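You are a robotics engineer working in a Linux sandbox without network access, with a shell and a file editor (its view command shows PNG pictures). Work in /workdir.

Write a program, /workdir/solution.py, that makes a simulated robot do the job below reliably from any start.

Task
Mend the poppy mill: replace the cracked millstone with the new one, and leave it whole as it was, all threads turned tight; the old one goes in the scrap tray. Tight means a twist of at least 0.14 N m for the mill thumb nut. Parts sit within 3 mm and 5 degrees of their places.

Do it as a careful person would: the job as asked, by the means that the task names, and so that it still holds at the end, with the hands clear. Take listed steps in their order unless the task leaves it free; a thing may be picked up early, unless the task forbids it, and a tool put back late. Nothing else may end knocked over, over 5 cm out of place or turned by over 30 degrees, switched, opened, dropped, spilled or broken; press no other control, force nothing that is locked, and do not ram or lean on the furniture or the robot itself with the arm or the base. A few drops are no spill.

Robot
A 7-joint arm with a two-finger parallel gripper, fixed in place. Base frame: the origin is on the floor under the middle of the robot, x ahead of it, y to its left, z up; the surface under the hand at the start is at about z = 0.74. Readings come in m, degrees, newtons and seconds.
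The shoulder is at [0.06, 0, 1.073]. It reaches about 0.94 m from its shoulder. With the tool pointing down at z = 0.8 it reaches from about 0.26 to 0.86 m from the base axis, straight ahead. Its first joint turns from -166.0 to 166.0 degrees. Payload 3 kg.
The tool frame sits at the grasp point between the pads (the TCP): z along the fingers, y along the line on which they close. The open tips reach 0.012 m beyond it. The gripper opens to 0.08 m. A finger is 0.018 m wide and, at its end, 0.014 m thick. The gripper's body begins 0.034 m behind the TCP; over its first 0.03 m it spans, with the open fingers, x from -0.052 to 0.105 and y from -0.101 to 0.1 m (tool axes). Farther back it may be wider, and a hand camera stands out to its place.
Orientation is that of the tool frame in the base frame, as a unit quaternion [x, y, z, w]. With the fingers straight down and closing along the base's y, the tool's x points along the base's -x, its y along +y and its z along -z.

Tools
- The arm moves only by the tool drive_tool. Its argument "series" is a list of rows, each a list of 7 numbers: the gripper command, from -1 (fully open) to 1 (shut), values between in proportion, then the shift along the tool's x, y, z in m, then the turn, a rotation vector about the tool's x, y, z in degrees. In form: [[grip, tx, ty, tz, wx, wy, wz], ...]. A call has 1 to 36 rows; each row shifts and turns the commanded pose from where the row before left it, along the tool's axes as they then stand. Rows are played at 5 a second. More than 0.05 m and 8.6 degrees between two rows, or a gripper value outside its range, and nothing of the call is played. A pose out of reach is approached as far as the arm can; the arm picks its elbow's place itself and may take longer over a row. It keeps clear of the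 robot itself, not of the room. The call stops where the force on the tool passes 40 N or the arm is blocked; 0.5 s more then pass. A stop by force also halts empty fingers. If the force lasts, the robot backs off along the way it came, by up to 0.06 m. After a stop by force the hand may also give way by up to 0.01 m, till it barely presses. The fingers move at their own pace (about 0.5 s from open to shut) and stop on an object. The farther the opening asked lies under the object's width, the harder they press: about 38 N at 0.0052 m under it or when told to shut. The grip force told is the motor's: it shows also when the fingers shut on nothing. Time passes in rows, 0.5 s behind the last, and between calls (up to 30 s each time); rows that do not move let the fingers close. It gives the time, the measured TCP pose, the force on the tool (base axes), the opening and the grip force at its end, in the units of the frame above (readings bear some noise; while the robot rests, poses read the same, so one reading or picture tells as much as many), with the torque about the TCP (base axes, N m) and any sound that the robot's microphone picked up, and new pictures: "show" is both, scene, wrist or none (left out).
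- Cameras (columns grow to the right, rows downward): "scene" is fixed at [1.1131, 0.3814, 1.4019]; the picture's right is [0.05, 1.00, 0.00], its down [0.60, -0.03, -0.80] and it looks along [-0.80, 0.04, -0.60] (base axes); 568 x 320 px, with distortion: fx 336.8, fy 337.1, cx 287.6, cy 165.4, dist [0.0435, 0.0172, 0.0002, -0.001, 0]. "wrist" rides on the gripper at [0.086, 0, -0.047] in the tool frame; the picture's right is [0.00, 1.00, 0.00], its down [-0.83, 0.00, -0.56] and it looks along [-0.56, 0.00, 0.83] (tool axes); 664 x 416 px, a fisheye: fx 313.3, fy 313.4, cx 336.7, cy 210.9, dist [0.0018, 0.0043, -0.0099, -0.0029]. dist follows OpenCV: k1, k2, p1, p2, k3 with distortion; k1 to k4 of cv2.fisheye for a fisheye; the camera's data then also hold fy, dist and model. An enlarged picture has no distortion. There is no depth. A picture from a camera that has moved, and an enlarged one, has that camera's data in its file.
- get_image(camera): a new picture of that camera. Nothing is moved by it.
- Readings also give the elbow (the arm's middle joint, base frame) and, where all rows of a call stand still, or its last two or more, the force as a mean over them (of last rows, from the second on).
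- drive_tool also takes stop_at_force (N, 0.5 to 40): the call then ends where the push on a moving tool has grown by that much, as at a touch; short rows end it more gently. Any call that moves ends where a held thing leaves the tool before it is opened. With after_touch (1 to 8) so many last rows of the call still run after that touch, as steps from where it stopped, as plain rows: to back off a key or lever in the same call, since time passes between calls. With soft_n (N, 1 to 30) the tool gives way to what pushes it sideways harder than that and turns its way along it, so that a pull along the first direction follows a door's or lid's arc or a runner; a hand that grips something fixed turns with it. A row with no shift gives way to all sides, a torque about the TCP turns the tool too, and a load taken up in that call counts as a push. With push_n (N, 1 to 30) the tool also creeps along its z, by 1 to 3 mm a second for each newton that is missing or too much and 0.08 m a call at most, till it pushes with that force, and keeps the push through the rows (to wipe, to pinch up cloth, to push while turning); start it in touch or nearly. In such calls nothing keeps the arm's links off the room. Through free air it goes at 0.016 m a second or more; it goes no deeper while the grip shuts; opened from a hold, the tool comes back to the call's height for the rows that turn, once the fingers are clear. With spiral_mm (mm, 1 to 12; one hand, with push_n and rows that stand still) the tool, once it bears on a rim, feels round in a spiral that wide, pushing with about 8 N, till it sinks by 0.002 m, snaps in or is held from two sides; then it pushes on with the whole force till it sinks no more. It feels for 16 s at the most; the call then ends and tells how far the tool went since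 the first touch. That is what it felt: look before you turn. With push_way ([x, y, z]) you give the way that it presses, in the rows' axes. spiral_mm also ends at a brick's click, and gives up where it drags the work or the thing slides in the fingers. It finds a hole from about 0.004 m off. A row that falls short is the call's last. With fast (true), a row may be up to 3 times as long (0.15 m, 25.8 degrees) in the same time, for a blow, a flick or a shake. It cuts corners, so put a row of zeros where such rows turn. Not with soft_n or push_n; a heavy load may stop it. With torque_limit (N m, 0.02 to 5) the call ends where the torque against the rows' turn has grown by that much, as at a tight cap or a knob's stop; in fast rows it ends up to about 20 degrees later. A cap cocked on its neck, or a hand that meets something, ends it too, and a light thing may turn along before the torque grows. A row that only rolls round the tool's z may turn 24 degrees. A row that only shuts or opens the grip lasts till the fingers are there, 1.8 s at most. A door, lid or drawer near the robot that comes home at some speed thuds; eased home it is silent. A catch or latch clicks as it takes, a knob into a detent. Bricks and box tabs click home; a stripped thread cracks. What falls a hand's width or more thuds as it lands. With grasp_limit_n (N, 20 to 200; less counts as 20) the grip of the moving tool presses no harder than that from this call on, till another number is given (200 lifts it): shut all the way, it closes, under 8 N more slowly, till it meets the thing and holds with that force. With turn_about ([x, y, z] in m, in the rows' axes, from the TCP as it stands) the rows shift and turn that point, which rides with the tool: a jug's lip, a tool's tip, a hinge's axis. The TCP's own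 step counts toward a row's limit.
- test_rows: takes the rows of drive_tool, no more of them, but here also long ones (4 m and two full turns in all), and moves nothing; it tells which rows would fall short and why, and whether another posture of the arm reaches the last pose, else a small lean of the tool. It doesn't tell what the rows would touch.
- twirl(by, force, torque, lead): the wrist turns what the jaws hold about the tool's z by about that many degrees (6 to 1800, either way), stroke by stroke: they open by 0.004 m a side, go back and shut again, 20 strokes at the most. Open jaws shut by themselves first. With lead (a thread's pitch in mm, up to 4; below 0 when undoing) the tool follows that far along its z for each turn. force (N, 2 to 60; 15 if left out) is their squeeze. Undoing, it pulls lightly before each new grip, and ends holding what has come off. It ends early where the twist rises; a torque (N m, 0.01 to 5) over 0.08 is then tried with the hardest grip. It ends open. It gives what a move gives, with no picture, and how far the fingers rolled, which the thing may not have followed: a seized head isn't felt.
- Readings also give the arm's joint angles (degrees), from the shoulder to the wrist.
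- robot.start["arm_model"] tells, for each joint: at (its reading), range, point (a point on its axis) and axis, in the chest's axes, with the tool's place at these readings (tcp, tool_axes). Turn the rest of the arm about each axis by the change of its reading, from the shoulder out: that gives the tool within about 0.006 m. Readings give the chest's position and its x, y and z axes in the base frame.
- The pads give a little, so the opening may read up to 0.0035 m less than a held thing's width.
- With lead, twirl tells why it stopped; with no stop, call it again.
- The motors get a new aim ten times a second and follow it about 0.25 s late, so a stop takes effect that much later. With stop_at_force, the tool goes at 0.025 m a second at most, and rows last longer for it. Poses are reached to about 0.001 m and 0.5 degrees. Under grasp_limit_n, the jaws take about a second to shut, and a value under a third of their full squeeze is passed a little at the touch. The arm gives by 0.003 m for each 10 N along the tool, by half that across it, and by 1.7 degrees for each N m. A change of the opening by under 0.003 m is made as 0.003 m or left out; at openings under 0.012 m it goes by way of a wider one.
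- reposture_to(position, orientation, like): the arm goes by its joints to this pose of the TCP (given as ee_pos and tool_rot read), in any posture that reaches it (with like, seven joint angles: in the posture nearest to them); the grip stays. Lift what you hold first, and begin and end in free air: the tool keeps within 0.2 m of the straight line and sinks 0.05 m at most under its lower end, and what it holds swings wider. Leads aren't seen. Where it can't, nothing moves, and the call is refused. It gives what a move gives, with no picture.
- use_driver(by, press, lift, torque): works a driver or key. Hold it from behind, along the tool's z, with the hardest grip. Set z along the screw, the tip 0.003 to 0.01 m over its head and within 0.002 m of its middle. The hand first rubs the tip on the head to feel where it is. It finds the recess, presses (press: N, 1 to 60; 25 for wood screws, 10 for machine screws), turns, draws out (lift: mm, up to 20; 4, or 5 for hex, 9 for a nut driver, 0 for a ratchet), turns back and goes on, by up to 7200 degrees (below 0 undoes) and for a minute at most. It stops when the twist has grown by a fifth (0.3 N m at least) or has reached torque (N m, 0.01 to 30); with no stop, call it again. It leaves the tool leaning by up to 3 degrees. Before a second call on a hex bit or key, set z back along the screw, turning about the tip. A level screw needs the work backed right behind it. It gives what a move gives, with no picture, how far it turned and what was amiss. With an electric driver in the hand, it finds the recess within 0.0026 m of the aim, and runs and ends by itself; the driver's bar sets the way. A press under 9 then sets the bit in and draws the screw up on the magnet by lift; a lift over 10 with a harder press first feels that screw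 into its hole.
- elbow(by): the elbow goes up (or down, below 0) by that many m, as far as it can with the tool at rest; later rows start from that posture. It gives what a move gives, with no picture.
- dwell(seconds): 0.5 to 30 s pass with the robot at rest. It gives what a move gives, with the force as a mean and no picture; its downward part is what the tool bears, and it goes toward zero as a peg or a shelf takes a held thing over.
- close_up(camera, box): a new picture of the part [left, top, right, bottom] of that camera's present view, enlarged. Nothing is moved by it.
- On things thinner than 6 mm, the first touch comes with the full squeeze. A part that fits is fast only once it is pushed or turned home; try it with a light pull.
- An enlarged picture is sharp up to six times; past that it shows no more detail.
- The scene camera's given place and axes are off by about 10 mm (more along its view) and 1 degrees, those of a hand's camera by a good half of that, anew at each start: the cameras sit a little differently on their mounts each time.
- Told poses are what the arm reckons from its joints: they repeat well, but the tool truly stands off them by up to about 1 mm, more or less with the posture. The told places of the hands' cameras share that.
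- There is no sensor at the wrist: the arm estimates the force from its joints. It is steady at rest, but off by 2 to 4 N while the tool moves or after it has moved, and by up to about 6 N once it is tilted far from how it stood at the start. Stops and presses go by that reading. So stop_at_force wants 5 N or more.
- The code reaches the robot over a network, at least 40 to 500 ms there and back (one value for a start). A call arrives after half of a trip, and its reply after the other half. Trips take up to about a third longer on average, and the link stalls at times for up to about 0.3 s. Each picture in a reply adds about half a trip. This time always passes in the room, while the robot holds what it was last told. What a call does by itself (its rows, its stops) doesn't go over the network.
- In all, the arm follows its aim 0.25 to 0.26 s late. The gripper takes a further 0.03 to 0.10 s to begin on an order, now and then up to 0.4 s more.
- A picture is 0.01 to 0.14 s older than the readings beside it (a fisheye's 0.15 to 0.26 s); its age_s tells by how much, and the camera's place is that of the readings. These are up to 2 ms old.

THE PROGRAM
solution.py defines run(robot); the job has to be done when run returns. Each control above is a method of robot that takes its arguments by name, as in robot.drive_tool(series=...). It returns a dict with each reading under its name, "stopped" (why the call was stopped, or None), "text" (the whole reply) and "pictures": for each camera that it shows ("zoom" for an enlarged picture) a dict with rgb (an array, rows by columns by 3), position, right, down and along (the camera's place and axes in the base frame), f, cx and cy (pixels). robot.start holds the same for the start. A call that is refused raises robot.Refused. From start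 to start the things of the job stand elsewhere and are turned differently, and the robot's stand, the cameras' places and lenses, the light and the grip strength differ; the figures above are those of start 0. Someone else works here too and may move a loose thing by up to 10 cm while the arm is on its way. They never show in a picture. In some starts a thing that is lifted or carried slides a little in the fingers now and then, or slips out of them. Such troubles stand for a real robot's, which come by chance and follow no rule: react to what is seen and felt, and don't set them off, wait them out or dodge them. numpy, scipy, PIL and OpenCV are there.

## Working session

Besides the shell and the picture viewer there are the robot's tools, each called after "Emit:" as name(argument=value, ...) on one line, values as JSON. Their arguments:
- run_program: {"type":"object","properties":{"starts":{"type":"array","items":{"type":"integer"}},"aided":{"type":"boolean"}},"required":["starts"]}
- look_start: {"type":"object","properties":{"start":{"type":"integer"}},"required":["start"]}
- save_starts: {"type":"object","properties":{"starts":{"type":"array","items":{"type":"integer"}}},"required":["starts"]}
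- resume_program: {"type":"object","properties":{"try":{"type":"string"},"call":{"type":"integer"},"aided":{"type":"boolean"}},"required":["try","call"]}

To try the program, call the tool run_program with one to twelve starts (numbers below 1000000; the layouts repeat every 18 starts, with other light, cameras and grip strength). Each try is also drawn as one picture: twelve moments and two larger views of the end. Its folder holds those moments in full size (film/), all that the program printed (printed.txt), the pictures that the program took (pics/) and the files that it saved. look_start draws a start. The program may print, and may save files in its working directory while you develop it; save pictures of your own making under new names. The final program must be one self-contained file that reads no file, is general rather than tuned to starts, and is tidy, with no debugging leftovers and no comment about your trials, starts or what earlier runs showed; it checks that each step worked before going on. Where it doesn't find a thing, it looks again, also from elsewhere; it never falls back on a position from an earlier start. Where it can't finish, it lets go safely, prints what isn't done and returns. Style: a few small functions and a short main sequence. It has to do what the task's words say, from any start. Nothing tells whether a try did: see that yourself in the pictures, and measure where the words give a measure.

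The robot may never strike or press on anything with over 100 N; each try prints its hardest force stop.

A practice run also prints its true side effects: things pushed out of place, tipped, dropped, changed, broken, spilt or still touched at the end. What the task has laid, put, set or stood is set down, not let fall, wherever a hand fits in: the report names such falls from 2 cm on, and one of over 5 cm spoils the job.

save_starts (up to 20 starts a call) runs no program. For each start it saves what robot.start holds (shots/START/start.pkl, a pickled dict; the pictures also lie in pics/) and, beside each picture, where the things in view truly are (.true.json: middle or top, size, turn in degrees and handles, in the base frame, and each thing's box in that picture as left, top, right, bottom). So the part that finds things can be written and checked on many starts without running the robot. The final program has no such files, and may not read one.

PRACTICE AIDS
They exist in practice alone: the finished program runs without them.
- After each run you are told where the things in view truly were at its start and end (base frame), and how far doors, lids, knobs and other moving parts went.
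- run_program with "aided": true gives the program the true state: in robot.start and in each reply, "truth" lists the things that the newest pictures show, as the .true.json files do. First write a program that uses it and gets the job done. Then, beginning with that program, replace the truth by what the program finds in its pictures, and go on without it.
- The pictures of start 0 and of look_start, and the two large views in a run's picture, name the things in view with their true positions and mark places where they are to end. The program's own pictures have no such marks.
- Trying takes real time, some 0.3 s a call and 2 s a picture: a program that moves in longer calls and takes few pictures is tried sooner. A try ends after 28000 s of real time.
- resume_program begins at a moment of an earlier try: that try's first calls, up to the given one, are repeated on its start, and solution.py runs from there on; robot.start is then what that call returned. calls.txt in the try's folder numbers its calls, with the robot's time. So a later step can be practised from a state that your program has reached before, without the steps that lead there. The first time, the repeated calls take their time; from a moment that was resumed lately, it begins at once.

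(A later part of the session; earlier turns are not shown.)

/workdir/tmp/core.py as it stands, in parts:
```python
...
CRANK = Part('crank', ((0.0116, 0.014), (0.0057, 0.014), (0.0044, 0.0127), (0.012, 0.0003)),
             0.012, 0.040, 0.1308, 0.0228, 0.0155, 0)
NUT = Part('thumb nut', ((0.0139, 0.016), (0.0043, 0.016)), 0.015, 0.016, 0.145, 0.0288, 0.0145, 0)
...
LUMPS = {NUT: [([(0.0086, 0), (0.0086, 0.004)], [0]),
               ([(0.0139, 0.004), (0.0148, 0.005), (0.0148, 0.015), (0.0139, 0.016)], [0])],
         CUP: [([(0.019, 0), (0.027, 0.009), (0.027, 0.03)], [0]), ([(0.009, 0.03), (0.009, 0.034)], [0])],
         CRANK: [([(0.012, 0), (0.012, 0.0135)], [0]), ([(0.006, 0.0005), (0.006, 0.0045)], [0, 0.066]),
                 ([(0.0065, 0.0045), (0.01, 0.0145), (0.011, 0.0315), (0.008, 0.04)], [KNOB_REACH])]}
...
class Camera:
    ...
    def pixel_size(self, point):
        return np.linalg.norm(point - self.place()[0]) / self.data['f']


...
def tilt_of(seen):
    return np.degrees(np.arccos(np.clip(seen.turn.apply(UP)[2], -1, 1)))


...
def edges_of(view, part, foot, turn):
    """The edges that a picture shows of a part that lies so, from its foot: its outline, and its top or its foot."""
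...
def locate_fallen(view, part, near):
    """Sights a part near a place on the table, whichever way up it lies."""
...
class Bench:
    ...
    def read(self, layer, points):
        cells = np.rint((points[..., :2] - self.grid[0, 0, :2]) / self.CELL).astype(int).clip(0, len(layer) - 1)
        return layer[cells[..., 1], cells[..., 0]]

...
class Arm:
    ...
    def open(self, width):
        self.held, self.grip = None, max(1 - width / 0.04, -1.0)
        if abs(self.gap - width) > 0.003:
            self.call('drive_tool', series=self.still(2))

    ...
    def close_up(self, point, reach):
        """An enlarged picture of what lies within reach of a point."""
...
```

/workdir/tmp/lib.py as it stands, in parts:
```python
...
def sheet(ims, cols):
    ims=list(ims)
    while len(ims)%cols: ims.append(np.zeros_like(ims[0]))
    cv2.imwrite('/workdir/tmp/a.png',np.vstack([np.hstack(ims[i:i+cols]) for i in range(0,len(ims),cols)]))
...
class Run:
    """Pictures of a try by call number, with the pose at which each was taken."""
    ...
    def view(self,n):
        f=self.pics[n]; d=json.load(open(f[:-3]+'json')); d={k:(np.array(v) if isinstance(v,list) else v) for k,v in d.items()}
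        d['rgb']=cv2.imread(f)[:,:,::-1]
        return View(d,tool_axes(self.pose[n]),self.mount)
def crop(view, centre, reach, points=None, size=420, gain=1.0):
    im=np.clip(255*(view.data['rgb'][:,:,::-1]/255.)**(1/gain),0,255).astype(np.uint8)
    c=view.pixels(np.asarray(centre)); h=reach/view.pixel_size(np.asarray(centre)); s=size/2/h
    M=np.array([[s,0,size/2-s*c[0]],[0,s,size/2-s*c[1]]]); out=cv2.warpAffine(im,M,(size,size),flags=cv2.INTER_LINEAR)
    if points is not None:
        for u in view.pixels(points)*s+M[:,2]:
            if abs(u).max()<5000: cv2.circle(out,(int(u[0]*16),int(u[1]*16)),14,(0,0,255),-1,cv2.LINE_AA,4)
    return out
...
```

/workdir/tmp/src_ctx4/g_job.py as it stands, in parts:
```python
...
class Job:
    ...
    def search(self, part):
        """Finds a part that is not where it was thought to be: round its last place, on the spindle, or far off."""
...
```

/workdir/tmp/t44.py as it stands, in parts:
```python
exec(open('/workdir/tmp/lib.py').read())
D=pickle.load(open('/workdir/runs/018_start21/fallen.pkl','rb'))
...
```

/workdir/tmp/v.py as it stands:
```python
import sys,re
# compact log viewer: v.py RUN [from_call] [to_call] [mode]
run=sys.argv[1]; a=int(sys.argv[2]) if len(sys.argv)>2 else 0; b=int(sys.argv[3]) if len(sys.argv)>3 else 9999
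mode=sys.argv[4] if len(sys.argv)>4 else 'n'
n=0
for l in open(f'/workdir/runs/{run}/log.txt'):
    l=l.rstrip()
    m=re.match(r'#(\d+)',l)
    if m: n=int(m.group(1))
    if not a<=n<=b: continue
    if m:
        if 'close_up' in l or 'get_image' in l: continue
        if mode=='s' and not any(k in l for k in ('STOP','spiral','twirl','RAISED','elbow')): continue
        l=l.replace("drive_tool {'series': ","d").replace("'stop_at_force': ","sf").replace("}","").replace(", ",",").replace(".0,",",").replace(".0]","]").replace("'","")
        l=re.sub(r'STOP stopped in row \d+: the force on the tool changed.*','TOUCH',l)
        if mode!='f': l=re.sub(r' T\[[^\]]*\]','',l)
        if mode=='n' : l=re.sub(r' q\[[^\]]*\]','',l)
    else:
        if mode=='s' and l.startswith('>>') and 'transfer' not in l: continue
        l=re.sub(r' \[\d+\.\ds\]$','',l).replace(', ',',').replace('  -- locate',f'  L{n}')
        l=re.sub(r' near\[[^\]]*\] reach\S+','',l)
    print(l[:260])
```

```bash
cd /workdir && cat > tmp/rec.sh <<'E'
#!/bin/bash
# recovery story: drops, truth, best fallen sightings, stand-ups, troubles
for r in "$@"; do echo "== $r"; awk '/^#/{split($1,a,"#"); n=a[2]} /^#.* p\[/ && !/dwell/{match($0,/p\[[^]]*\] h[^ ]* l[^ ]*/); last=substr($0,RSTART,RLENGTH)} /INDUCED|TROUBLE|RAISED|Error/{print n, $0, last} /truth/{if($0!=pt)print; pt=$0} /locate_fallen/{ if ($(NF-1)>0.45) print n, $0} />> stand_up/{print n,$1,$2,$3} /passed|40 N|blocked/{print}' /workdir/runs/$r/log.txt | sed -E "s/'//g; s/, /,/g; s/  -- locate_fallen/ LF/; s/  !! //; s/name: |centre: |,foot_top.*| \[[0-9.]+s\]//g" | uniq | cut -c1-190; done
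E
chmod +x tmp/rec.sh; tmp/rec.sh 021_start0 021_start1 021_start2 021_start3
```

```text
== 021_start0
68 INDUCED thumb nut p[0.2592,0.4573,0.9303] h116.4 l-0.5
71 TROUBLE (the thumb nut slipped out of the fingers,) p[0.1549,0.4779,0.9025] h128.3 l-0.7
     truth {mill thumb nut,[0.113,0.526,0.748],yaw: 28.0,tilt: 180
88  LF thumb nut near[0.114,0.522,0.75] -> [0.113,0.521,0.742] tilt 9 az 95 share 0.59
89  LF thumb nut near[0.289,0.532,0.75] -> [0.29,0.524,0.744] tilt 24 az -127 share 0.52
91  LF thumb nut near[0.834,0.672,0.75] -> [0.855,0.697,0.756] tilt 100 az -69 share 0.52
92 >> stand_up thumb
113  LF thumb nut near[0.434,0.372,0.75] -> [0.435,0.37,0.74] tilt 2 az -43 share 0.60
114  LF thumb nut near[0.289,0.532,0.75] -> [0.29,0.525,0.744] tilt 27 az -123 share 0.48
115  LF thumb nut near[0.839,0.567,0.75] -> [0.812,0.539,0.756] tilt 99 az 120 share 0.51
117  LF thumb nut near[0.439,0.367,0.74] -> [0.433,0.369,0.742] tilt 8 az 9 share 0.64
117 >> stand_up thumb
140  LF thumb nut near[0.439,0.367,0.75] -> [0.439,0.365,0.743] tilt 8 az 36 share 0.62
141  LF thumb nut near[0.289,0.532,0.75] -> [0.29,0.524,0.744] tilt 29 az -136 share 0.50
142  LF thumb nut near[0.839,0.567,0.75] -> [0.811,0.538,0.756] tilt 99 az 120 share 0.54
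144  LF thumb nut near[0.439,0.367,0.74] -> [0.439,0.365,0.743] tilt 8 az 26 share 0.65
#158 t416.9 drive_tool {series: 2} p[0.4435,0.3669,0.7521] h-168.2 l0.0 gap0.0285 G38.3 F[-0.5,-0.3,0.9] T[0.04,-0.03,0.06] q[45.0,32.0,-1.0,128.0,1.0,19.0,31.0] STOP stopped in row 1: the f
182 INDUCED crank p[0.2592,0.457,0.931] h177.8 l-0.2
   TEXT finger_force: 0.0 | heard: thud,thud | stops so far: 1,the hardest at 40 N 
185 TROUBLE (the crank slipped out of the fingers,) p[0.1724,0.4741,0.9723] h-152.1 l-0.2
     truth {mill crank,[0.362,0.323,0.752],yaw: 94.0,tilt: 87
202  LF crank near[0.369,0.332,0.75] -> [0.383,0.294,0.752] tilt 86 az -175 share 0.87
206 >> stand_up crank
207 TROUBLE (the arm has no free way there,) p[0.2025,0.3179,1.219] h-113.9 l14.9
220  LF crank near[0.369,0.327,0.75] -> [0.383,0.294,0.752] tilt 86 az -175 share 0.88
224 >> stand_up crank
225 TROUBLE (the arm has no free way there,) p[0.2025,0.318,1.2193] h-113.7 l15.0
238  LF crank near[0.369,0.327,0.75] -> [0.383,0.294,0.752] tilt 86 az -175 share 0.89
241  LF crank near[0.839,0.562,0.75] -> [0.78,0.522,0.75] tilt 78 az -59 share 0.47
242 >> stand_up crank
243 TROUBLE (the arm has no free way there,) p[0.2026,0.318,1.2188] h-113.9 l14.9
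256  LF crank near[0.369,0.327,0.75] -> [0.383,0.294,0.752] tilt 86 az -175 share 0.88
260 >> stand_up crank
261 TROUBLE (the arm has no free way there,) p[0.2019,0.3183,1.2193] h-114.1 l14.9
274  LF crank near[0.369,0.322,0.75] -> [0.383,0.294,0.752] tilt 86 az -175 share 0.89
278 >> stand_up crank
279 TROUBLE (the arm has no free way there,) p[0.2024,0.318,1.2193] h-113.9 l14.9
== 021_start1
102 INDUCED thumb nut p[0.362,0.5037,0.9304] h-171.1 l0.3
105 TROUBLE (the thumb nut slipped out of the fingers,) p[0.2923,0.4952,0.9432] h-171.2 l0.0
     truth {mill thumb nut,[0.194,0.503,0.748],yaw: 65.0,tilt: 0
122  LF thumb nut near[0.198,0.499,0.75] -> [0.192,0.502,0.74] tilt 4 az 32 share 0.61
123  LF thumb nut near[0.403,0.574,0.75] -> [0.401,0.565,0.74] tilt 9 az 82 share 0.46
#141 t482.9 drive_tool {series: 19,stop_at_force: 6} p[0.1527,0.4785,0.7561] h-156.0 l0.1 gap0.0289 G31.4 F[1.4,0.0,-1.2] T[0.06,0.25,-0.16] q[81.0,28.0,-2.0,137.0,3.0,15.0,53.0] STOP stoppe
158 INDUCED crank p[0.3628,0.5042,0.9325] h154.2 l0.0
   TEXT finger_force: 0.2 | heard: thud | stops so far: 1,the hardest at 40 N 
161 TROUBLE (the crank slipped out of the fingers,) p[0.1958,0.4849,0.8633] h-129.9 l-0.1
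     truth {mill crank,[0.195,0.458,0.76],yaw: 70.0,tilt: 0
178  LF crank near[0.198,0.479,0.75] -> [0.184,0.428,0.741] tilt 1 az 154 share 0.69
182  LF crank near[0.196,0.485,0.74] -> [0.184,0.428,0.741] tilt 1 az 155 share 0.69
225 INDUCED seed cup p[0.3618,0.5046,0.9444] h-36.3 l50.0
   TEXT finger_force: 0.1 | heard: thud,thud | stops so far: 1,the hardest at 40 N 
228 TROUBLE (the seed cup slipped out of the fingers,) p[0.3011,0.4502,0.9521] h-27.2 l49.9
     truth {brass seed cup,[0.033,0.179,0.063],yaw: -151.0,tilt: 0
267 TROUBLE (the seed cup is not found,) p[0.108,0.4383,1.2206] h-96.4 l15.4
300 TROUBLE (the seed cup is not found,) p[0.1118,0.4376,1.2202] h-96.7 l15.1
333 TROUBLE (the seed cup is not found,) p[0.1091,0.4374,1.2204] h-96.5 l15.0
366 TROUBLE (the seed cup is not found,) p[0.1093,0.4382,1.2204] h-96.5 l14.9
399 TROUBLE (the seed cup is not found,) p[0.1126,0.4377,1.2202] h-96.9 l14.9
== 021_start2
91 INDUCED crank p[0.2814,0.5095,0.9314] h-172.7 l0.1
94 TROUBLE (the crank slipped out of the fingers,) p[0.1702,0.4629,0.941] h-71.4 l0.3
     truth {mill crank,[0.221,0.403,0.76],yaw: 124.0,tilt: 0
111  LF crank near[0.222,0.41,0.75] -> [0.238,0.379,0.739] tilt 5 az -90 share 0.71
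115  LF crank near[0.17,0.463,0.74] -> [0.206,0.529,0.755] tilt 94 az -171 share 0.57
149 INDUCED seed cup p[0.2826,0.5104,0.866] h-156.1 l49.7
152 TROUBLE (the seed cup slipped out of the fingers,) p[0.2826,0.5105,0.973] h-156.1 l49.7
     truth {brass seed cup,[0.282,0.509,0.853],yaw: 14.0,tilt: 0
200 INDUCED cracked millstone p[0.2811,0.5097,0.9545] h-60.1 l50.2
203 TROUBLE (the cracked millstone slipped out of the fingers,) p[0.3728,0.4975,0.9618] h-45.1 l50.0
     truth {cracked millstone,[0.555,0.554,0.774],yaw: 59.0,tilt: 20
235  LF cracked millstone near[0.572,0.56,0.75] -> [0.563,0.555,0.753] tilt 19 az 166 share 0.77
236 >> stand_up cracked
260  LF cracked millstone near[0.562,0.415,0.75] -> [0.562,0.416,0.739] tilt 1 az 18 share 0.70
264  LF cracked millstone near[0.562,0.415,0.74] -> [0.561,0.415,0.74] tilt 0 az -121 share 0.79
349 INDUCED crank p[0.1281,0.4445,0.8102] h-154.9 l-0.0
352 TROUBLE (the crank slipped out of the fingers,) p[0.211,0.4807,0.9721] h-43.8 l0.3
     truth {mill crank,[0.184,0.464,0.76],yaw: -83.0,tilt: 0
369  LF crank near[0.192,0.475,0.75] -> [0.18,0.496,0.741] tilt 1 az -60 share 0.76
370  LF crank near[0.097,0.565,0.75] -> [0.125,0.557,0.753] tilt 87 az -176 share 0.51
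375 TROUBLE (the arm has no free way there,) p[0.2168,0.3785,1.2201] h-112.3 l14.8
388  LF crank near[0.187,0.49,0.75] -> [0.18,0.496,0.741] tilt 1 az -60 share 0.75
389  LF crank near[0.097,0.565,0.75] -> [0.125,0.555,0.75] tilt 82 az -175 share 0.49
392  LF crank near[0.18,0.496,0.741] -> [0.221,0.439,0.752] tilt 95 az -171 share 0.52
395 TROUBLE (the arm has no free way there,) p[0.2169,0.3786,1.2196] h-112.5 l14.8
408  LF crank near[0.187,0.49,0.75] -> [0.18,0.496,0.74] tilt 1 az -55 share 0.73
409  LF crank near[0.097,0.565,0.75] -> [0.125,0.556,0.753] tilt 87 az -176 share 0.51
412  LF crank near[0.18,0.496,0.741] -> [0.221,0.439,0.752] tilt 95 az -171 share 0.52
415 TROUBLE (the arm has no free way there,) p[0.2168,0.379,1.2195] h-112.2 l14.9
428  LF crank near[0.187,0.49,0.75] -> [0.18,0.496,0.741] tilt 1 az -61 share 0.76
429  LF crank near[0.097,0.565,0.75] -> [0.126,0.556,0.752] tilt 82 az -175 share 0.48
432  LF crank near[0.18,0.496,0.74] -> [0.201,0.562,0.753] tilt 94 az -171 share 0.58
435 TROUBLE (the arm has no free way there,) p[0.217,0.379,1.2201] h-112.4 l15.0
448  LF crank near[0.187,0.485,0.75] -> [0.18,0.496,0.74] tilt 1 az -63 share 0.76
449  LF crank near[0.097,0.565,0.75] -> [0.125,0.556,0.753] tilt 87 az -176 share 0.50
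452  LF crank near[0.18,0.496,0.741] -> [0.221,0.439,0.753] tilt 95 az -171 share 0.52
455 TROUBLE (the arm has no free way there,) p[0.2171,0.3794,1.2199] h-112.5 l15.1
== 021_start3
69 INDUCED thumb nut p[0.6006,0.2001,0.931] h60.1 l-0.3
72 TROUBLE (the thumb nut slipped out of the fingers,) p[0.5872,0.0843,0.9328] h-7.1 l0.1
     truth {mill thumb nut,[0.591,0.116,0.778],yaw: -57.0,tilt: 0
89  LF thumb nut near[0.606,0.115,0.75] -> [0.608,0.116,0.743] tilt 23 az 180 share 0.53
93  LF thumb nut near[0.587,0.084,0.74] -> [0.604,0.114,0.743] tilt 8 az 145 share 0.54
93 >> stand_up thumb
94 TROUBLE (the arm has no free way there,) p[0.4657,0.1457,1.2184] h-160.5 l15.0
107  LF thumb nut near[0.606,0.115,0.75] -> [0.605,0.115,0.741] tilt 7 az -172 share 0.51
109  LF thumb nut near[0.131,0.47,0.75] -> [0.107,0.452,0.755] tilt 90 az -137 share 0.70
115  LF thumb nut near[0.606,0.12,0.75] -> [0.603,0.124,0.741] tilt 8 az -167 share 0.56
123  LF thumb nut near[0.606,0.11,0.75] -> [0.609,0.106,0.741] tilt 7 az 127 share 0.60
124  LF thumb nut near[0.696,0.18,0.75] -> [0.724,0.161,0.754] tilt 86 az 67 share 0.54
125  LF thumb nut near[0.136,0.475,0.75] -> [0.142,0.493,0.755] tilt 90 az 36 share 0.49
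130 TROUBLE (the arm has no free way there,) p[0.4653,0.1456,1.2184] h-160.1 l15.1
143  LF thumb nut near[0.606,0.115,0.75] -> [0.604,0.115,0.741] tilt 6 az -174 share 0.51
147  LF thumb nut near[0.609,0.106,0.741] -> [0.605,0.114,0.743] tilt 11 az 165 share 0.59
147 >> stand_up thumb
148 TROUBLE (the arm has no free way there,) p[0.4655,0.1457,1.2186] h-160.3 l15.0
161  LF thumb nut near[0.606,0.115,0.75] -> [0.605,0.114,0.743] tilt 11 az 163 share 0.56
163  LF thumb nut near[0.121,0.46,0.75] -> [0.093,0.439,0.755] tilt 90 az 43 share 0.72
164  LF thumb nut near[0.176,0.515,0.75] -> [0.142,0.505,0.755] tilt 90 az 51 share 0.58
165 >> stand_up thumb
166 TROUBLE (the arm has no free way there,) p[0.4654,0.1457,1.2183] h-160.5 l14.8
179  LF thumb nut near[0.606,0.115,0.75] -> [0.605,0.116,0.741] tilt 6 az -172 share 0.50
181  LF thumb nut near[0.126,0.465,0.75] -> [0.106,0.452,0.754] tilt 84 az -133 share 0.64
187  LF thumb nut near[0.611,0.12,0.75] -> [0.604,0.124,0.741] tilt 7 az -164 share 0.56
195  LF thumb nut near[0.606,0.11,0.75] -> [0.608,0.107,0.742] tilt 8 az 129 share 0.60
196  LF thumb nut near[0.696,0.18,0.75] -> [0.723,0.161,0.754] tilt 86 az 67 share 0.56
197  LF thumb nut near[0.656,0.775,0.75] -> [0.635,0.809,0.755] tilt 93 az -36 share 0.57
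198  LF thumb nut near[0.126,0.465,0.75] -> [0.146,0.493,0.755] tilt 90 az -143 share 0.65
199 >> stand_up thumb
200 TROUBLE (the arm has no free way there,) p[0.3708,0.2975,1.2197] h-136.0 l14.8
```

```bash
cd /workdir && python tmp/v.py 021_start0 145 164 n | cut -c1-330; echo; python tmp/v.py 021_start1 126 145 n | cut -c1-330
```

```text
#145 t396.4 reposture_to {position: [0.2,0.32,1.22],orientation: [-0.54,0.83,-0.07,-0.11],like: [59.2,-27.6,5.3,122.2,1.5,100.3,-2.3] p[0.2023,0.3182,1.2195] h-113.9 l15.0 gap0.0794 G0.0 F[-1.4,0.9,2.4]
#146 t397.5 dwell {seconds: 0.5 p[0.2023,0.3182,1.2195] h-113.9 l15.1 gap0.0794 G0.0 F[-1.7,0.9,2.3]
>> hover_over thumb nut table
#147 t398.7 d2 p[0.2023,0.3182,1.2195] h-113.9 l15.1 gap0.0505 G0.1 F[-1.4,0.8,2.5]
#148 t402.7 d11 p[0.4402,0.3653,0.9705] h-168.1 l-0.1 gap0.0505 G0.0 F[-1.6,-0.3,-1.1]
#149 t404.4 d6 p[0.4382,0.3652,0.8143] h-168.1 l-0.1 gap0.0505 G0.0 F[-0.4,0.1,-1.3]
  L150 n2 r0.0139 -> [0.4431,0.3675,0.7366] ax[0.0,0.0] share 0.55
#151 t405.9 d3 p[0.4437,0.3676,0.8143] h-168.1 l-0.1 gap0.0505 G0.1 F[-1.7,-1.6,-2]
#152 t407.1 d3 p[0.4431,0.3673,0.8143] h-167.8 l0.0 gap0.0505 G0.1 F[-1.4,-0.6,-1.5]
#153 t411.3 d18,sf10 p[0.4432,0.3678,0.7525] h-167.8 l0.0 gap0.0505 G0.1 F[0.5,-0.4,1.7]
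#154 t412.4 d3 p[0.4434,0.368,0.7524] h-168.3 l-0.1 gap0.0505 G0.1 F[0,-0.6,5.4]
#155 t413.6 d3 p[0.443,0.3678,0.7523] h-167.7 l0.2 gap0.0503 G0.0 F[0.3,0.4,4.7]
#156 t414.8 d3 p[0.4432,0.3675,0.7523] h-168.2 l0.0 gap0.0505 G0.1 F[-1.4,-0.8,7]
#157 t416.0 d3 p[0.4432,0.3675,0.7523] h-168.2 l0.0 gap0.0503 G0.0 F[-2.4,-0.7,9.8]
#158 t416.9 d2 p[0.4435,0.3669,0.7521] h-168.2 l0.0 gap0.0285 G38.3 F[-0.5,-0.3,0.9] STOP stopped in row 1: the force on the tool passed its limit at 40 N (the readings are from after the stop); the commanded pose is now the measured one
#159 t418.3 d4 p[0.4435,0.367,0.8095] h-168.2 l0.1 gap0.0285 G38.2 F[-0.1,-0.5,0.4]
>> set_down thumb nut table
>> carry thumb nut table
>> skim thumb nut [0.429,0.357,0.931,-28.18,0.0]
#160 t423.0 d20 p[0.4291,0.3568,0.8098] h-28.2 l0.1 gap0.0285 G38.0 F[0.8,0.3,0.6]
>> see_held thumb nut
  L161 n2 r0.0139 -> [0.4293,0.3564,0.7976] ax[7.3,-4.4] share 0.41
#162 t424.8 d3 p[0.429,0.358,0.8094] h-28.2 l0.1 gap0.0285 G37.8 F[0.5,0.7,0.5]
#163 t426.0 d3 p[0.429,0.358,0.8094] h-28.2 l0.1 gap0.0285 G37.9 F[0.6,0.6,0.2]
#164 t427.2 d3 p[0.4291,0.3568,0.8103] h-27.8 l-0.3 gap0.0285 G37.6 F[1.4,0.6,0.8]

#126 t456.6 reposture_to {position: [0.28,0.38,1.22],orientation: [-0.49,0.86,-0.06,-0.11],like: [76.9,-11.9,-15.5,107.1,-2.6,99.2,2.8] p[0.2843,0.3792,1.2204] h-120.4 l14.7 gap0.08 G0.2 F[1,-0.7,-1.8]
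#127 t457.8 dwell {seconds: 0.5 p[0.2843,0.3792,1.2204] h-120.4 l14.7 gap0.08 G0.1 F[1.1,-0.7,-1.8]
>> hover_over thumb nut table
#128 t459.0 d2 p[0.2843,0.3792,1.2204] h-120.4 l14.7 gap0.0511 G0.0 F[1.2,-0.6,-1.9]
#129 t462.9 d10 p[0.1925,0.5004,0.97] h-156.1 l0.0 gap0.0511 G0.0 F[1.9,-2.2,-1.6]
#130 t464.7 d6 p[0.1924,0.5026,0.814] h-156.1 l-0.0 gap0.0511 G0.1 F[1.1,0.2,0]
  L131 n2 r0.0139 -> [0.1929,0.5025,0.7406] ax[0.0,0.0] share 0.90
#132 t466.4 d3 p[0.1923,0.5025,0.814] h-156.1 l-0.0 gap0.0511 G0.1 F[1.3,0.5,0]
#133 t467.6 d3 p[0.1935,0.5024,0.814] h-156.1 l-0.0 gap0.0511 G0.0 F[1.4,-1.5,-1.2]
#134 t468.9 d3 p[0.1935,0.5024,0.814] h-156.1 l-0.0 gap0.0511 G0.1 F[1.3,-1.6,-1]
#135 t470.1 d3 p[0.1928,0.502,0.8141] h-155.6 l0.3 gap0.0511 G0.1 F[1.5,1.1,-2]
#136 t474.2 d17,sf10 p[0.1932,0.5022,0.7558] h-156.0 l-0.0 gap0.0511 G0.0 F[1.7,-0.3,0.2]
#137 t475.4 d2 p[0.1932,0.5021,0.7559] h-156.0 l-0.0 gap0.0289 G31.9 F[1.8,-0.6,0.3]
#138 t476.9 d4 p[0.1926,0.5025,0.8094] h-156.0 l-0.0 gap0.0289 G31.6 F[1.7,0,-0.6]
>> set_down thumb nut table
>> carry thumb nut table
>> skim thumb nut [0.153,0.479,0.931,-155.987,0.0]
#139 t478.5 d4 p[0.1529,0.4785,0.8091] h-156.0 l-0.2 gap0.0289 G32.2 F[1.1,-0.5,-3.1]
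>> see_held thumb nut
  L140 n2 r0.0139 -> [0.1529,0.4787,0.7931] ax[-0.2,0.4] share 0.96
#141 t482.9 d19,sf6 p[0.1527,0.4785,0.7561] h-156.0 l0.1 gap0.0289 G31.4 F[1.4,0,-1.2] STOP stopped in row 16: the force on the tool passed its limit at 40 N (the readings are from after the stop); the commanded pose is now the measured one
>> let_go thumb nut
#142 t484.1 d2 p[0.1527,0.4786,0.7561] h-156.0 l0.1 gap0.0507 G0.1 F[1.4,-0.2,-1.2]
#143 t488.2 d17,sf15 p[0.1525,0.4794,0.8148] h-156.0 l0.1 gap0.0507 G0.1 F[1.3,-1.2,-1.8]
  L144 n2 r0.0139 -> [0.1529,0.4788,0.7404] ax[0.0,0.0] share 0.95
>> transfer 0 crank table
>> pick crank table
#145 t490.9 d8 p[0.1526,0.4785,1.0199] h-156.0 l0.1 gap0.0507 G0.0 F[1.1,-1.1,-1.8]
```

```bash
cd /workdir && cat > tmp/t45.py <<'P'
exec(open('/workdir/tmp/lib.py').read())
ims=[]
for spec in sys.argv[1:]:
    run,calls=spec.split(':'); r=Run(run); log=open(r.dir+'/log.txt').read()
    for n in map(int,calls.split(',')):
        m=re.search(rf'#{n} close_up.*\n.*locate_fallen (.*) near(\[[^\]]*\]) -> (\[[^\]]*\])',log)
        part={p.name:p for p in LUMPS}[m.group(1)]; near=np.array(eval(m.group(2))); v=r.view(n)
        s=locate_fallen(v,part,near)
        im=crop(v,s.foot+s.turn.apply([0.03*(part is CRANK),0,part.height/2]),0.06 if part is not NUT else 0.03,s.foot+edges_of(v,part,s.foot,s.turn)[0][::2],size=380)
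        cv2.putText(im,f'{run[-2:]} {n} t{tilt_of(s):.0f} {s.share:.2f} px{v.pixel_size(s.foot)*1e3:.2f} g{v.grain:.4f}',(5,15),0,0.5,(255,255,255)); ims.append(im)
sheet(ims,4)
P
python tmp/t45.py 021_start0:88,89,91,144 021_start1:122 021_start2:115,432 021_start3:109,123,124,163,197
```

```text
Traceback (most recent call last):
  File "/workdir/tmp/t45.py", line 4, in <module>
    run,calls=spec.split(':'); r=Run(run); log=open(r.dir+'/log.txt').read()
                                 ~~~^^^^^
  File "<string>", line 34, in __init__
AttributeError: 'NoneType' object has no attribute 'group'
```

View /workdir/tmp/a.png

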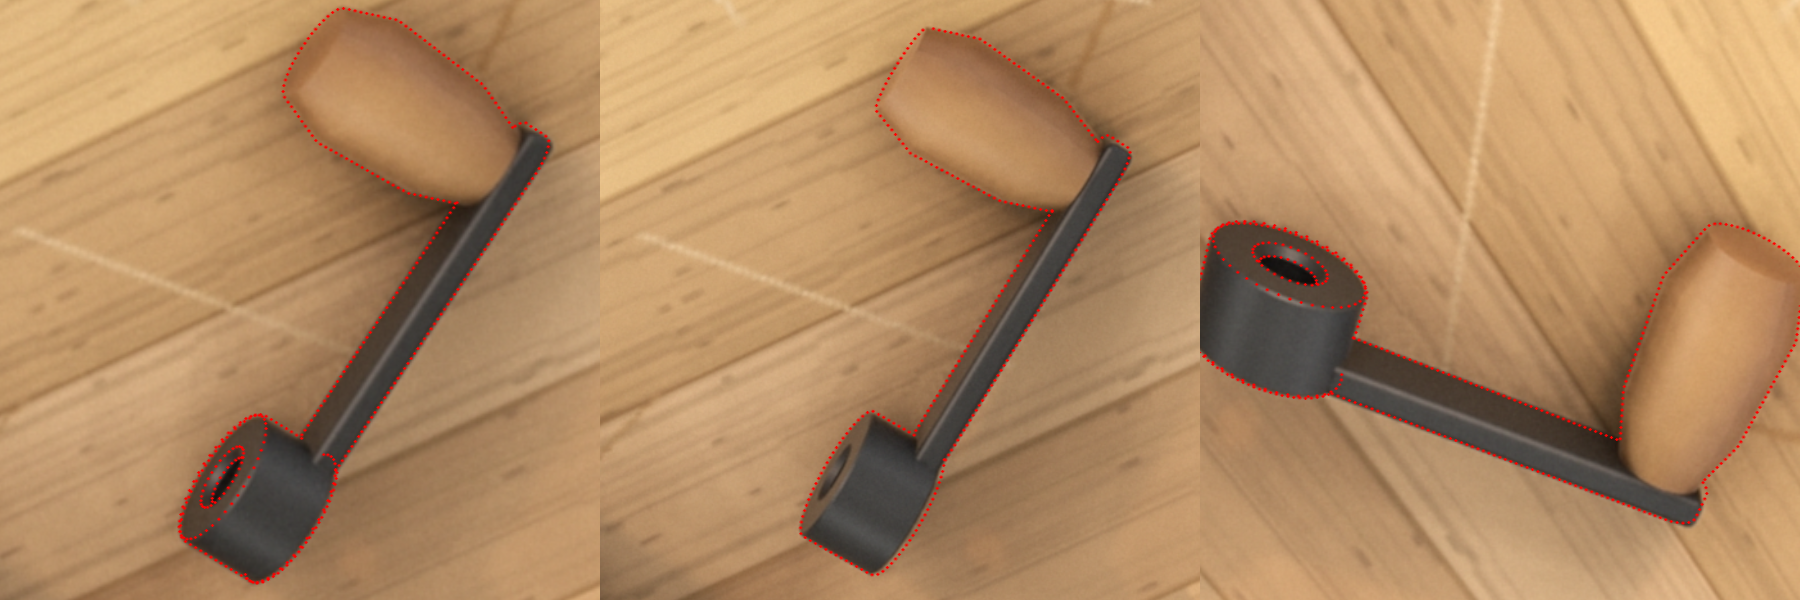

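```bash
cd /workdir; wc -l src/*; cat build.sh; cat src/a_head.py src/b_vision.py
```

```text
   80 src/a_head.py
  147 src/b_vision.py
  192 src/c_locate.py
  113 src/d_body.py
   80 src/e_bench.py
  140 src/f_arm.py
  517 src/g_job.py
  142 src/z_dev.py
 1411 total
#!/bin/bash
# usage: build.sh dev|final
cd /workdir
cat src/a_head.py src/b_vision.py src/c_locate.py src/d_body.py src/e_bench.py src/f_arm.py src/g_job.py > tmp/core.py
if [ "$1" = final ]; then cp tmp/core.py solution.py; else
( cat tmp/core.py; echo; echo "DEV_ENTER = 'survey transfer finish look_at_mill pick hover_over recover search_table put_on set_down let_go unscrew carry see_held true_crank tighten free_hand stand_up skim'.split()"; cat src/z_dev.py; [ -n "$2" ] && cat "$2" ) > solution.py; fi
python -c "import ast;ast.parse(open('/workdir/solution.py').read())" && wc -l solution.py
"""Mends the poppy mill: takes it apart, swaps the millstone and puts it together again.

Lengths are in metres and angles in degrees. A tool pose is (x, y, z, heading, lean): the hand's
camera stands out toward the heading, and the fingers lean that way from straight down.
"""
from collections import namedtuple

import cv2
import numpy as np
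from scipy import ndimage, optimize, signal, spatial
from scipy.spatial.transform import Rotation

TABLE = 0.74
UP = np.array([0.0, 0.0, 1.0])
SHOULDER = np.array([0.06, 0.0, TABLE])

# rings: the round edges seen from above, as (radius, height over the part's foot).
# seat: the foot's height over the table when the part is on the mill.
# width, hold, lean: the opening that grips it, the height of the grip and the lean of the hand.
# The tall parts are gripped aslant, so that the spindle passes between palm and camera.
Part = namedtuple('Part', 'name rings radius height seat width hold lean', defaults=(0, 0, 0, 0))
BASE = Part('mill', ((0.0688, 0.0438), (0.0657, 0.044), (0.003, 0.1612)), 0.106, 0.1612)
STONE_RINGS = ((0.0439, 0.0195), (0.0208, 0.042), (0.0048, 0.042))
OLD_STONE = Part('cracked millstone', STONE_RINGS, 0.044, 0.042, 0.054, 0.0412, 0.039, 50)
NEW_STONE = OLD_STONE._replace(name='new millstone')
CUP = Part('seed cup', ((0.0268, 0.030), (0.0242, 0.030), (0.009, 0.034), (0.0045, 0.034), (0.019, 0.003)),
           0.027, 0.034, 0.096, 0.0528, 0.029, 50)
CRANK = Part('crank', ((0.0116, 0.014), (0.0057, 0.014), (0.0044, 0.0127), (0.012, 0.0003)),
             0.012, 0.040, 0.1308, 0.0228, 0.0155, 0)
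NUT = Part('thumb nut', ((0.0139, 0.016), (0.0043, 0.016)), 0.015, 0.016, 0.145, 0.0288, 0.0145, 0)
KNOB = Part('knob of the crank', ((0.0079, 0.040),), 0.011, 0.040, CRANK.seat, 0.0206, 0.032, 0)
WHOLE_MILL = (OLD_STONE, CUP, CRANK, NUT)
KNOB_REACH, HUB_FLATS = 0.0632, 22.5

# The convex lumps of each loose part, for its outline when it has fallen over: rings, and where along x they stand.
LUMPS = {NUT: [([(0.0086, 0), (0.0086, 0.004)], [0]),
               ([(0.0139, 0.004), (0.0148, 0.005), (0.0148, 0.015), (0.0139, 0.016)], [0])],
         CUP: [([(0.019, 0), (0.027, 0.009), (0.027, 0.03)], [0]), ([(0.009, 0.03), (0.009, 0.034)], [0])],
         CRANK: [([(0.012, 0), (0.012, 0.0135)], [0]), ([(0.006, 0.0005), (0.006, 0.0045)], [0, 0.066]),
                 ([(0.0065, 0.0045), (0.01, 0.0145), (0.011, 0.0315), (0.008, 0.04)], [KNOB_REACH])]}
LUMPS[OLD_STONE] = LUMPS[NEW_STONE] = [([(0.044, 0), (0.044, 0.0195), (0.041, 0.0225)], [0]),
                                       ([(0.021, 0.0225), (0.021, 0.042)], [0])]

SCRAP_SIDE, TRAY_FLOOR = 0.155, 0.004
THREAD, PITCH_MM, SNUG_NM, FIRM_NM = 0.008, 1.25, 0.16, 0.25
PARTLY_SEEN, CLEARLY_SEEN = 0.42, 0.53
FINGER_ROOM, FINGERTIPS = 0.022, 0.016
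# Heights: of a carried part's foot over the loose things and over the spindle, and of the empty hand.
LOW, HIGH, TRAVEL = TABLE + 0.055, TABLE + BASE.height + 0.015, TABLE + 0.23


class Trouble(Exception):
    """A step did not work out."""


def level(angle):
    """The level unit vector(s) of a heading."""
    a = np.radians(angle)
    return np.stack([np.cos(a), np.sin(a), 0 * a], -1)


def apart(a, b):
    return np.linalg.norm(np.asarray(a)[..., :2] - np.asarray(b)[..., :2], axis=-1)


def heading_of(way):
    return np.degrees(np.arctan2(way[1], way[0]))


def bearing(point):
    return heading_of(point[:2] - SHOULDER[:2])


def at_height(pose, z):
    return np.array([*pose[:2], z, *pose[3:]])


def wrapped(angle):
    return (angle + 180) % 360 - 180


# ---------------------------------------------------------------- seeing

class Camera:
    """The hand's camera at one moment. mount is its shift and turn (tool axes) from where it is said to be."""

    def __init__(self, data, tool, mount):
        self.data, self.tool, self.mount = data, tool, mount

    def place(self, mount=None):
        mount = self.mount if mount is None else mount
        axes = np.stack([self.data[k] for k in ('right', 'down', 'along')], 1)
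        return (self.data['position'] + self.tool @ mount[:3],
                Rotation.from_rotvec(self.tool @ mount[3:]).as_matrix() @ axes)

    def pixels(self, points, mount=None):
        place, axes = self.place(mount)
        ray, lens = (points - place) @ axes, self.data
        if lens.get('model') == 'fisheye':
            off = np.hypot(ray[..., 0], ray[..., 1]) + 1e-12
            angle = np.minimum(np.arctan2(off, ray[..., 2]), 1.35)
            scale = angle * np.polyval([*lens['dist'][::-1], 1], angle ** 2) / off
        else:
            scale = 1 / np.maximum(ray[..., 2], 1e-6)
        return ray[..., :2] * scale[..., None] * [lens['f'], lens.get('fy', lens['f'])] + [lens['cx'], lens['cy']]

    def pixel_size(self, point):
        return np.linalg.norm(point - self.place()[0]) / self.data['f']


class View(Camera):
    """A picture of the hand's camera, in logarithmic brightness, with its slopes."""

    def __init__(self, data, tool, mount):
        super().__init__(data, tool, mount)
        self.image = np.log(data['rgb'].astype(np.float32) + 25)
        smooth = cv2.GaussianBlur(self.image, (0, 0), 1.1)
        self.slopes = [cv2.Sobel(smooth, -1, *order) / 8 for order in ((1, 0), (0, 1))]
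        self.grain = max(float(np.median(np.linalg.norm(np.dstack(self.slopes), axis=2))), 0.002)


def sample(image, pixels):
    """The image at a grid of pixels; NaN outside it."""
    return cv2.remap(image, pixels.astype(np.float32), None, cv2.INTER_LINEAR, borderValue=(np.nan,) * 3)


def grid_round(centre, reach, cell):
    steps = np.arange(-int(reach / cell), int(reach / cell) + 1) * cell
    x, y = np.meshgrid(steps, steps)
    return centre + np.stack([x, y, 0 * x], -1)


def in_sight(points, rings, eye):
    """Which points the eye sees past the walls that stand under the rings; all is given from their foot."""
    way = eye - points
    nearest = -(points * way)[..., :2].sum(-1) / (way[..., :2] ** 2).sum(-1)
    seen = True
    for radius, height in rings:
        under = np.maximum(height - points[..., 2], 0) / way[..., 2]
        inside = [apart(points + way * t[..., None], UP) < radius - 2e-4
                  for t in (0 * under, np.clip(nearest, 0, under), under)]
        seen &= np.any(inside, 0) == np.all(inside, 0)
    return seen


def edge_map(view, centre, reach, cell):
    """The edges on a level grid, as complex numbers: twice the angle of their normal, and how clear they are."""
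    image = cv2.GaussianBlur(view.image, (0, 0), max(0.5 * cell / view.pixel_size(centre), 0.3))
    flat = cv2.GaussianBlur(sample(image, view.pixels(grid_round(centre, reach, cell))), (0, 0), 0.8)
    slope = np.nan_to_num(cv2.Sobel(flat, -1, 1, 0)) + 1j * np.nan_to_num(cv2.Sobel(flat, -1, 0, 1))
    return (slope ** 2).sum(2) / ((abs(slope) ** 2).sum(2) + 0.06)


def ring_map(view, rings, centre, reach, cell):
    """A level grid round centre, and how well the rings show with their foot in each cell (0 to 1)."""
    total, weight = 0, 0
    for radius, height in rings:
        rim = int(radius / cell) + 3
        x, y = np.meshgrid(*[np.arange(-rim, rim + 1)] * 2)
        seen = in_sight(radius * level(np.degrees(np.arctan2(-y, -x))) + height * UP, rings, view.place()[0] - centre)
        band = seen * np.exp(-0.5 * (np.hypot(x, y) - radius / cell) ** 2) / np.sqrt(radius)
        edges = edge_map(view, centre + height * UP, (int(reach / cell) + rim + 0.5) * cell, cell)
        total = total + signal.fftconvolve(edges, band * np.exp(-2j * np.arctan2(y, x)), 'valid').real
        weight += band.sum()
    return grid_round(centre, reach, cell), total / weight


def peaks(grid, score, count):
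    tops = np.argwhere((score == ndimage.maximum_filter(score, 11)) & np.isfinite(score))
    return [grid[i, j] for i, j in sorted(tops.tolist(), key=lambda k: -score[k[0], k[1]])[:count]]


def outline(rings, eye):
    """The points along the rings that an eye there sees, and the direction of the edge at each."""
    points, ways = [], []
    for radius, height in rings:
        angles = np.linspace(0, 360, int(400 * np.sqrt(radius)), endpoint=False)
        points += list(radius * level(angles) + height * UP)
        ways += list(level(angles + 90))
    seen = in_sight(np.array(points), rings, eye)
    return np.array(points)[seen], np.array(ways)[seen]


def edges_near(view, points, ways, width, mount=None):
    """For each model point: the clearest edge within width across it, its normal, and if there is one."""
    pixels = view.pixels(points, mount)
    along = view.pixels(points + 1e-4 * ways, mount) - pixels
    normal = along[:, ::-1] * [1, -1] / (np.linalg.norm(along, axis=1, keepdims=True) + 1e-12)
    steps = np.linspace(-1, 1, 41) * max(width / view.pixel_size(points.mean(0)), 2.5)
    probes = pixels[:, None] + normal[:, None] * steps[:, None]
    dx, dy = (np.nan_to_num(sample(slope, probes)) for slope in view.slopes)
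    nx, ny = normal[:, :1, None], normal[:, 1:, None]
    across, aslant = np.linalg.norm(dx * nx + dy * ny, axis=2), np.linalg.norm(dx * ny - dy * nx, axis=2)
    crest = (across > np.roll(across, 1, 1)) & (across >= np.roll(across, -1, 1)) & (across > 3 * aslant)
    crest[:, [0, -1]] = False
    best = (crest * across * np.exp(-1.5 * (steps / steps[-1]) ** 2)).argmax(1)
    rows = np.arange(len(points))
    return probes[rows, best], normal, crest[rows, best] & (across[rows, best] > 2.5 * view.grain)


def fit_edges(views, model, guess, spread, widths=(0.002, 0.0012, 0.0006, 0.0004)):
    """Moves the guess until the model's edges lie on those in the pictures.

    model(values) gives points, ways and a camera mount; spread is how far each value may be off.
    Returns the values and the share of the points that met an edge.
    """
    guess, spread = np.array(guess, float), np.array(spread, float)
    values, free = guess.copy(), spread > 0

    def misses(found):
        points, _, mount = model(values)
        return np.concatenate([((view.pixels(points[ok], mount) - at[ok]) * normal[ok]).sum(1)
                               for view, (at, normal, ok) in zip(views, found)])

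    def residuals(shift, found, slack):
        values[free] = guess[free] + shift * spread[free]
        miss = misses(found) / slack
        return np.concatenate([miss / (1 + miss ** 2) ** 0.4, 2 * shift])

    for width in widths:
        points, ways, mount = model(values)
        found = [edges_near(view, points, ways, width, mount) for view in views]
        slack = max(0.25 * width / views[0].pixel_size(points.mean(0)), 1)
        shift = optimize.least_squares(residuals, (values - guess)[free] / spread[free], args=(found, slack), max_nfev=15).x
        values[free] = guess[free] + shift * spread[free]
    return values, np.sum(abs(misses(found)) < 1.5) / (len(points) * len(views))
```

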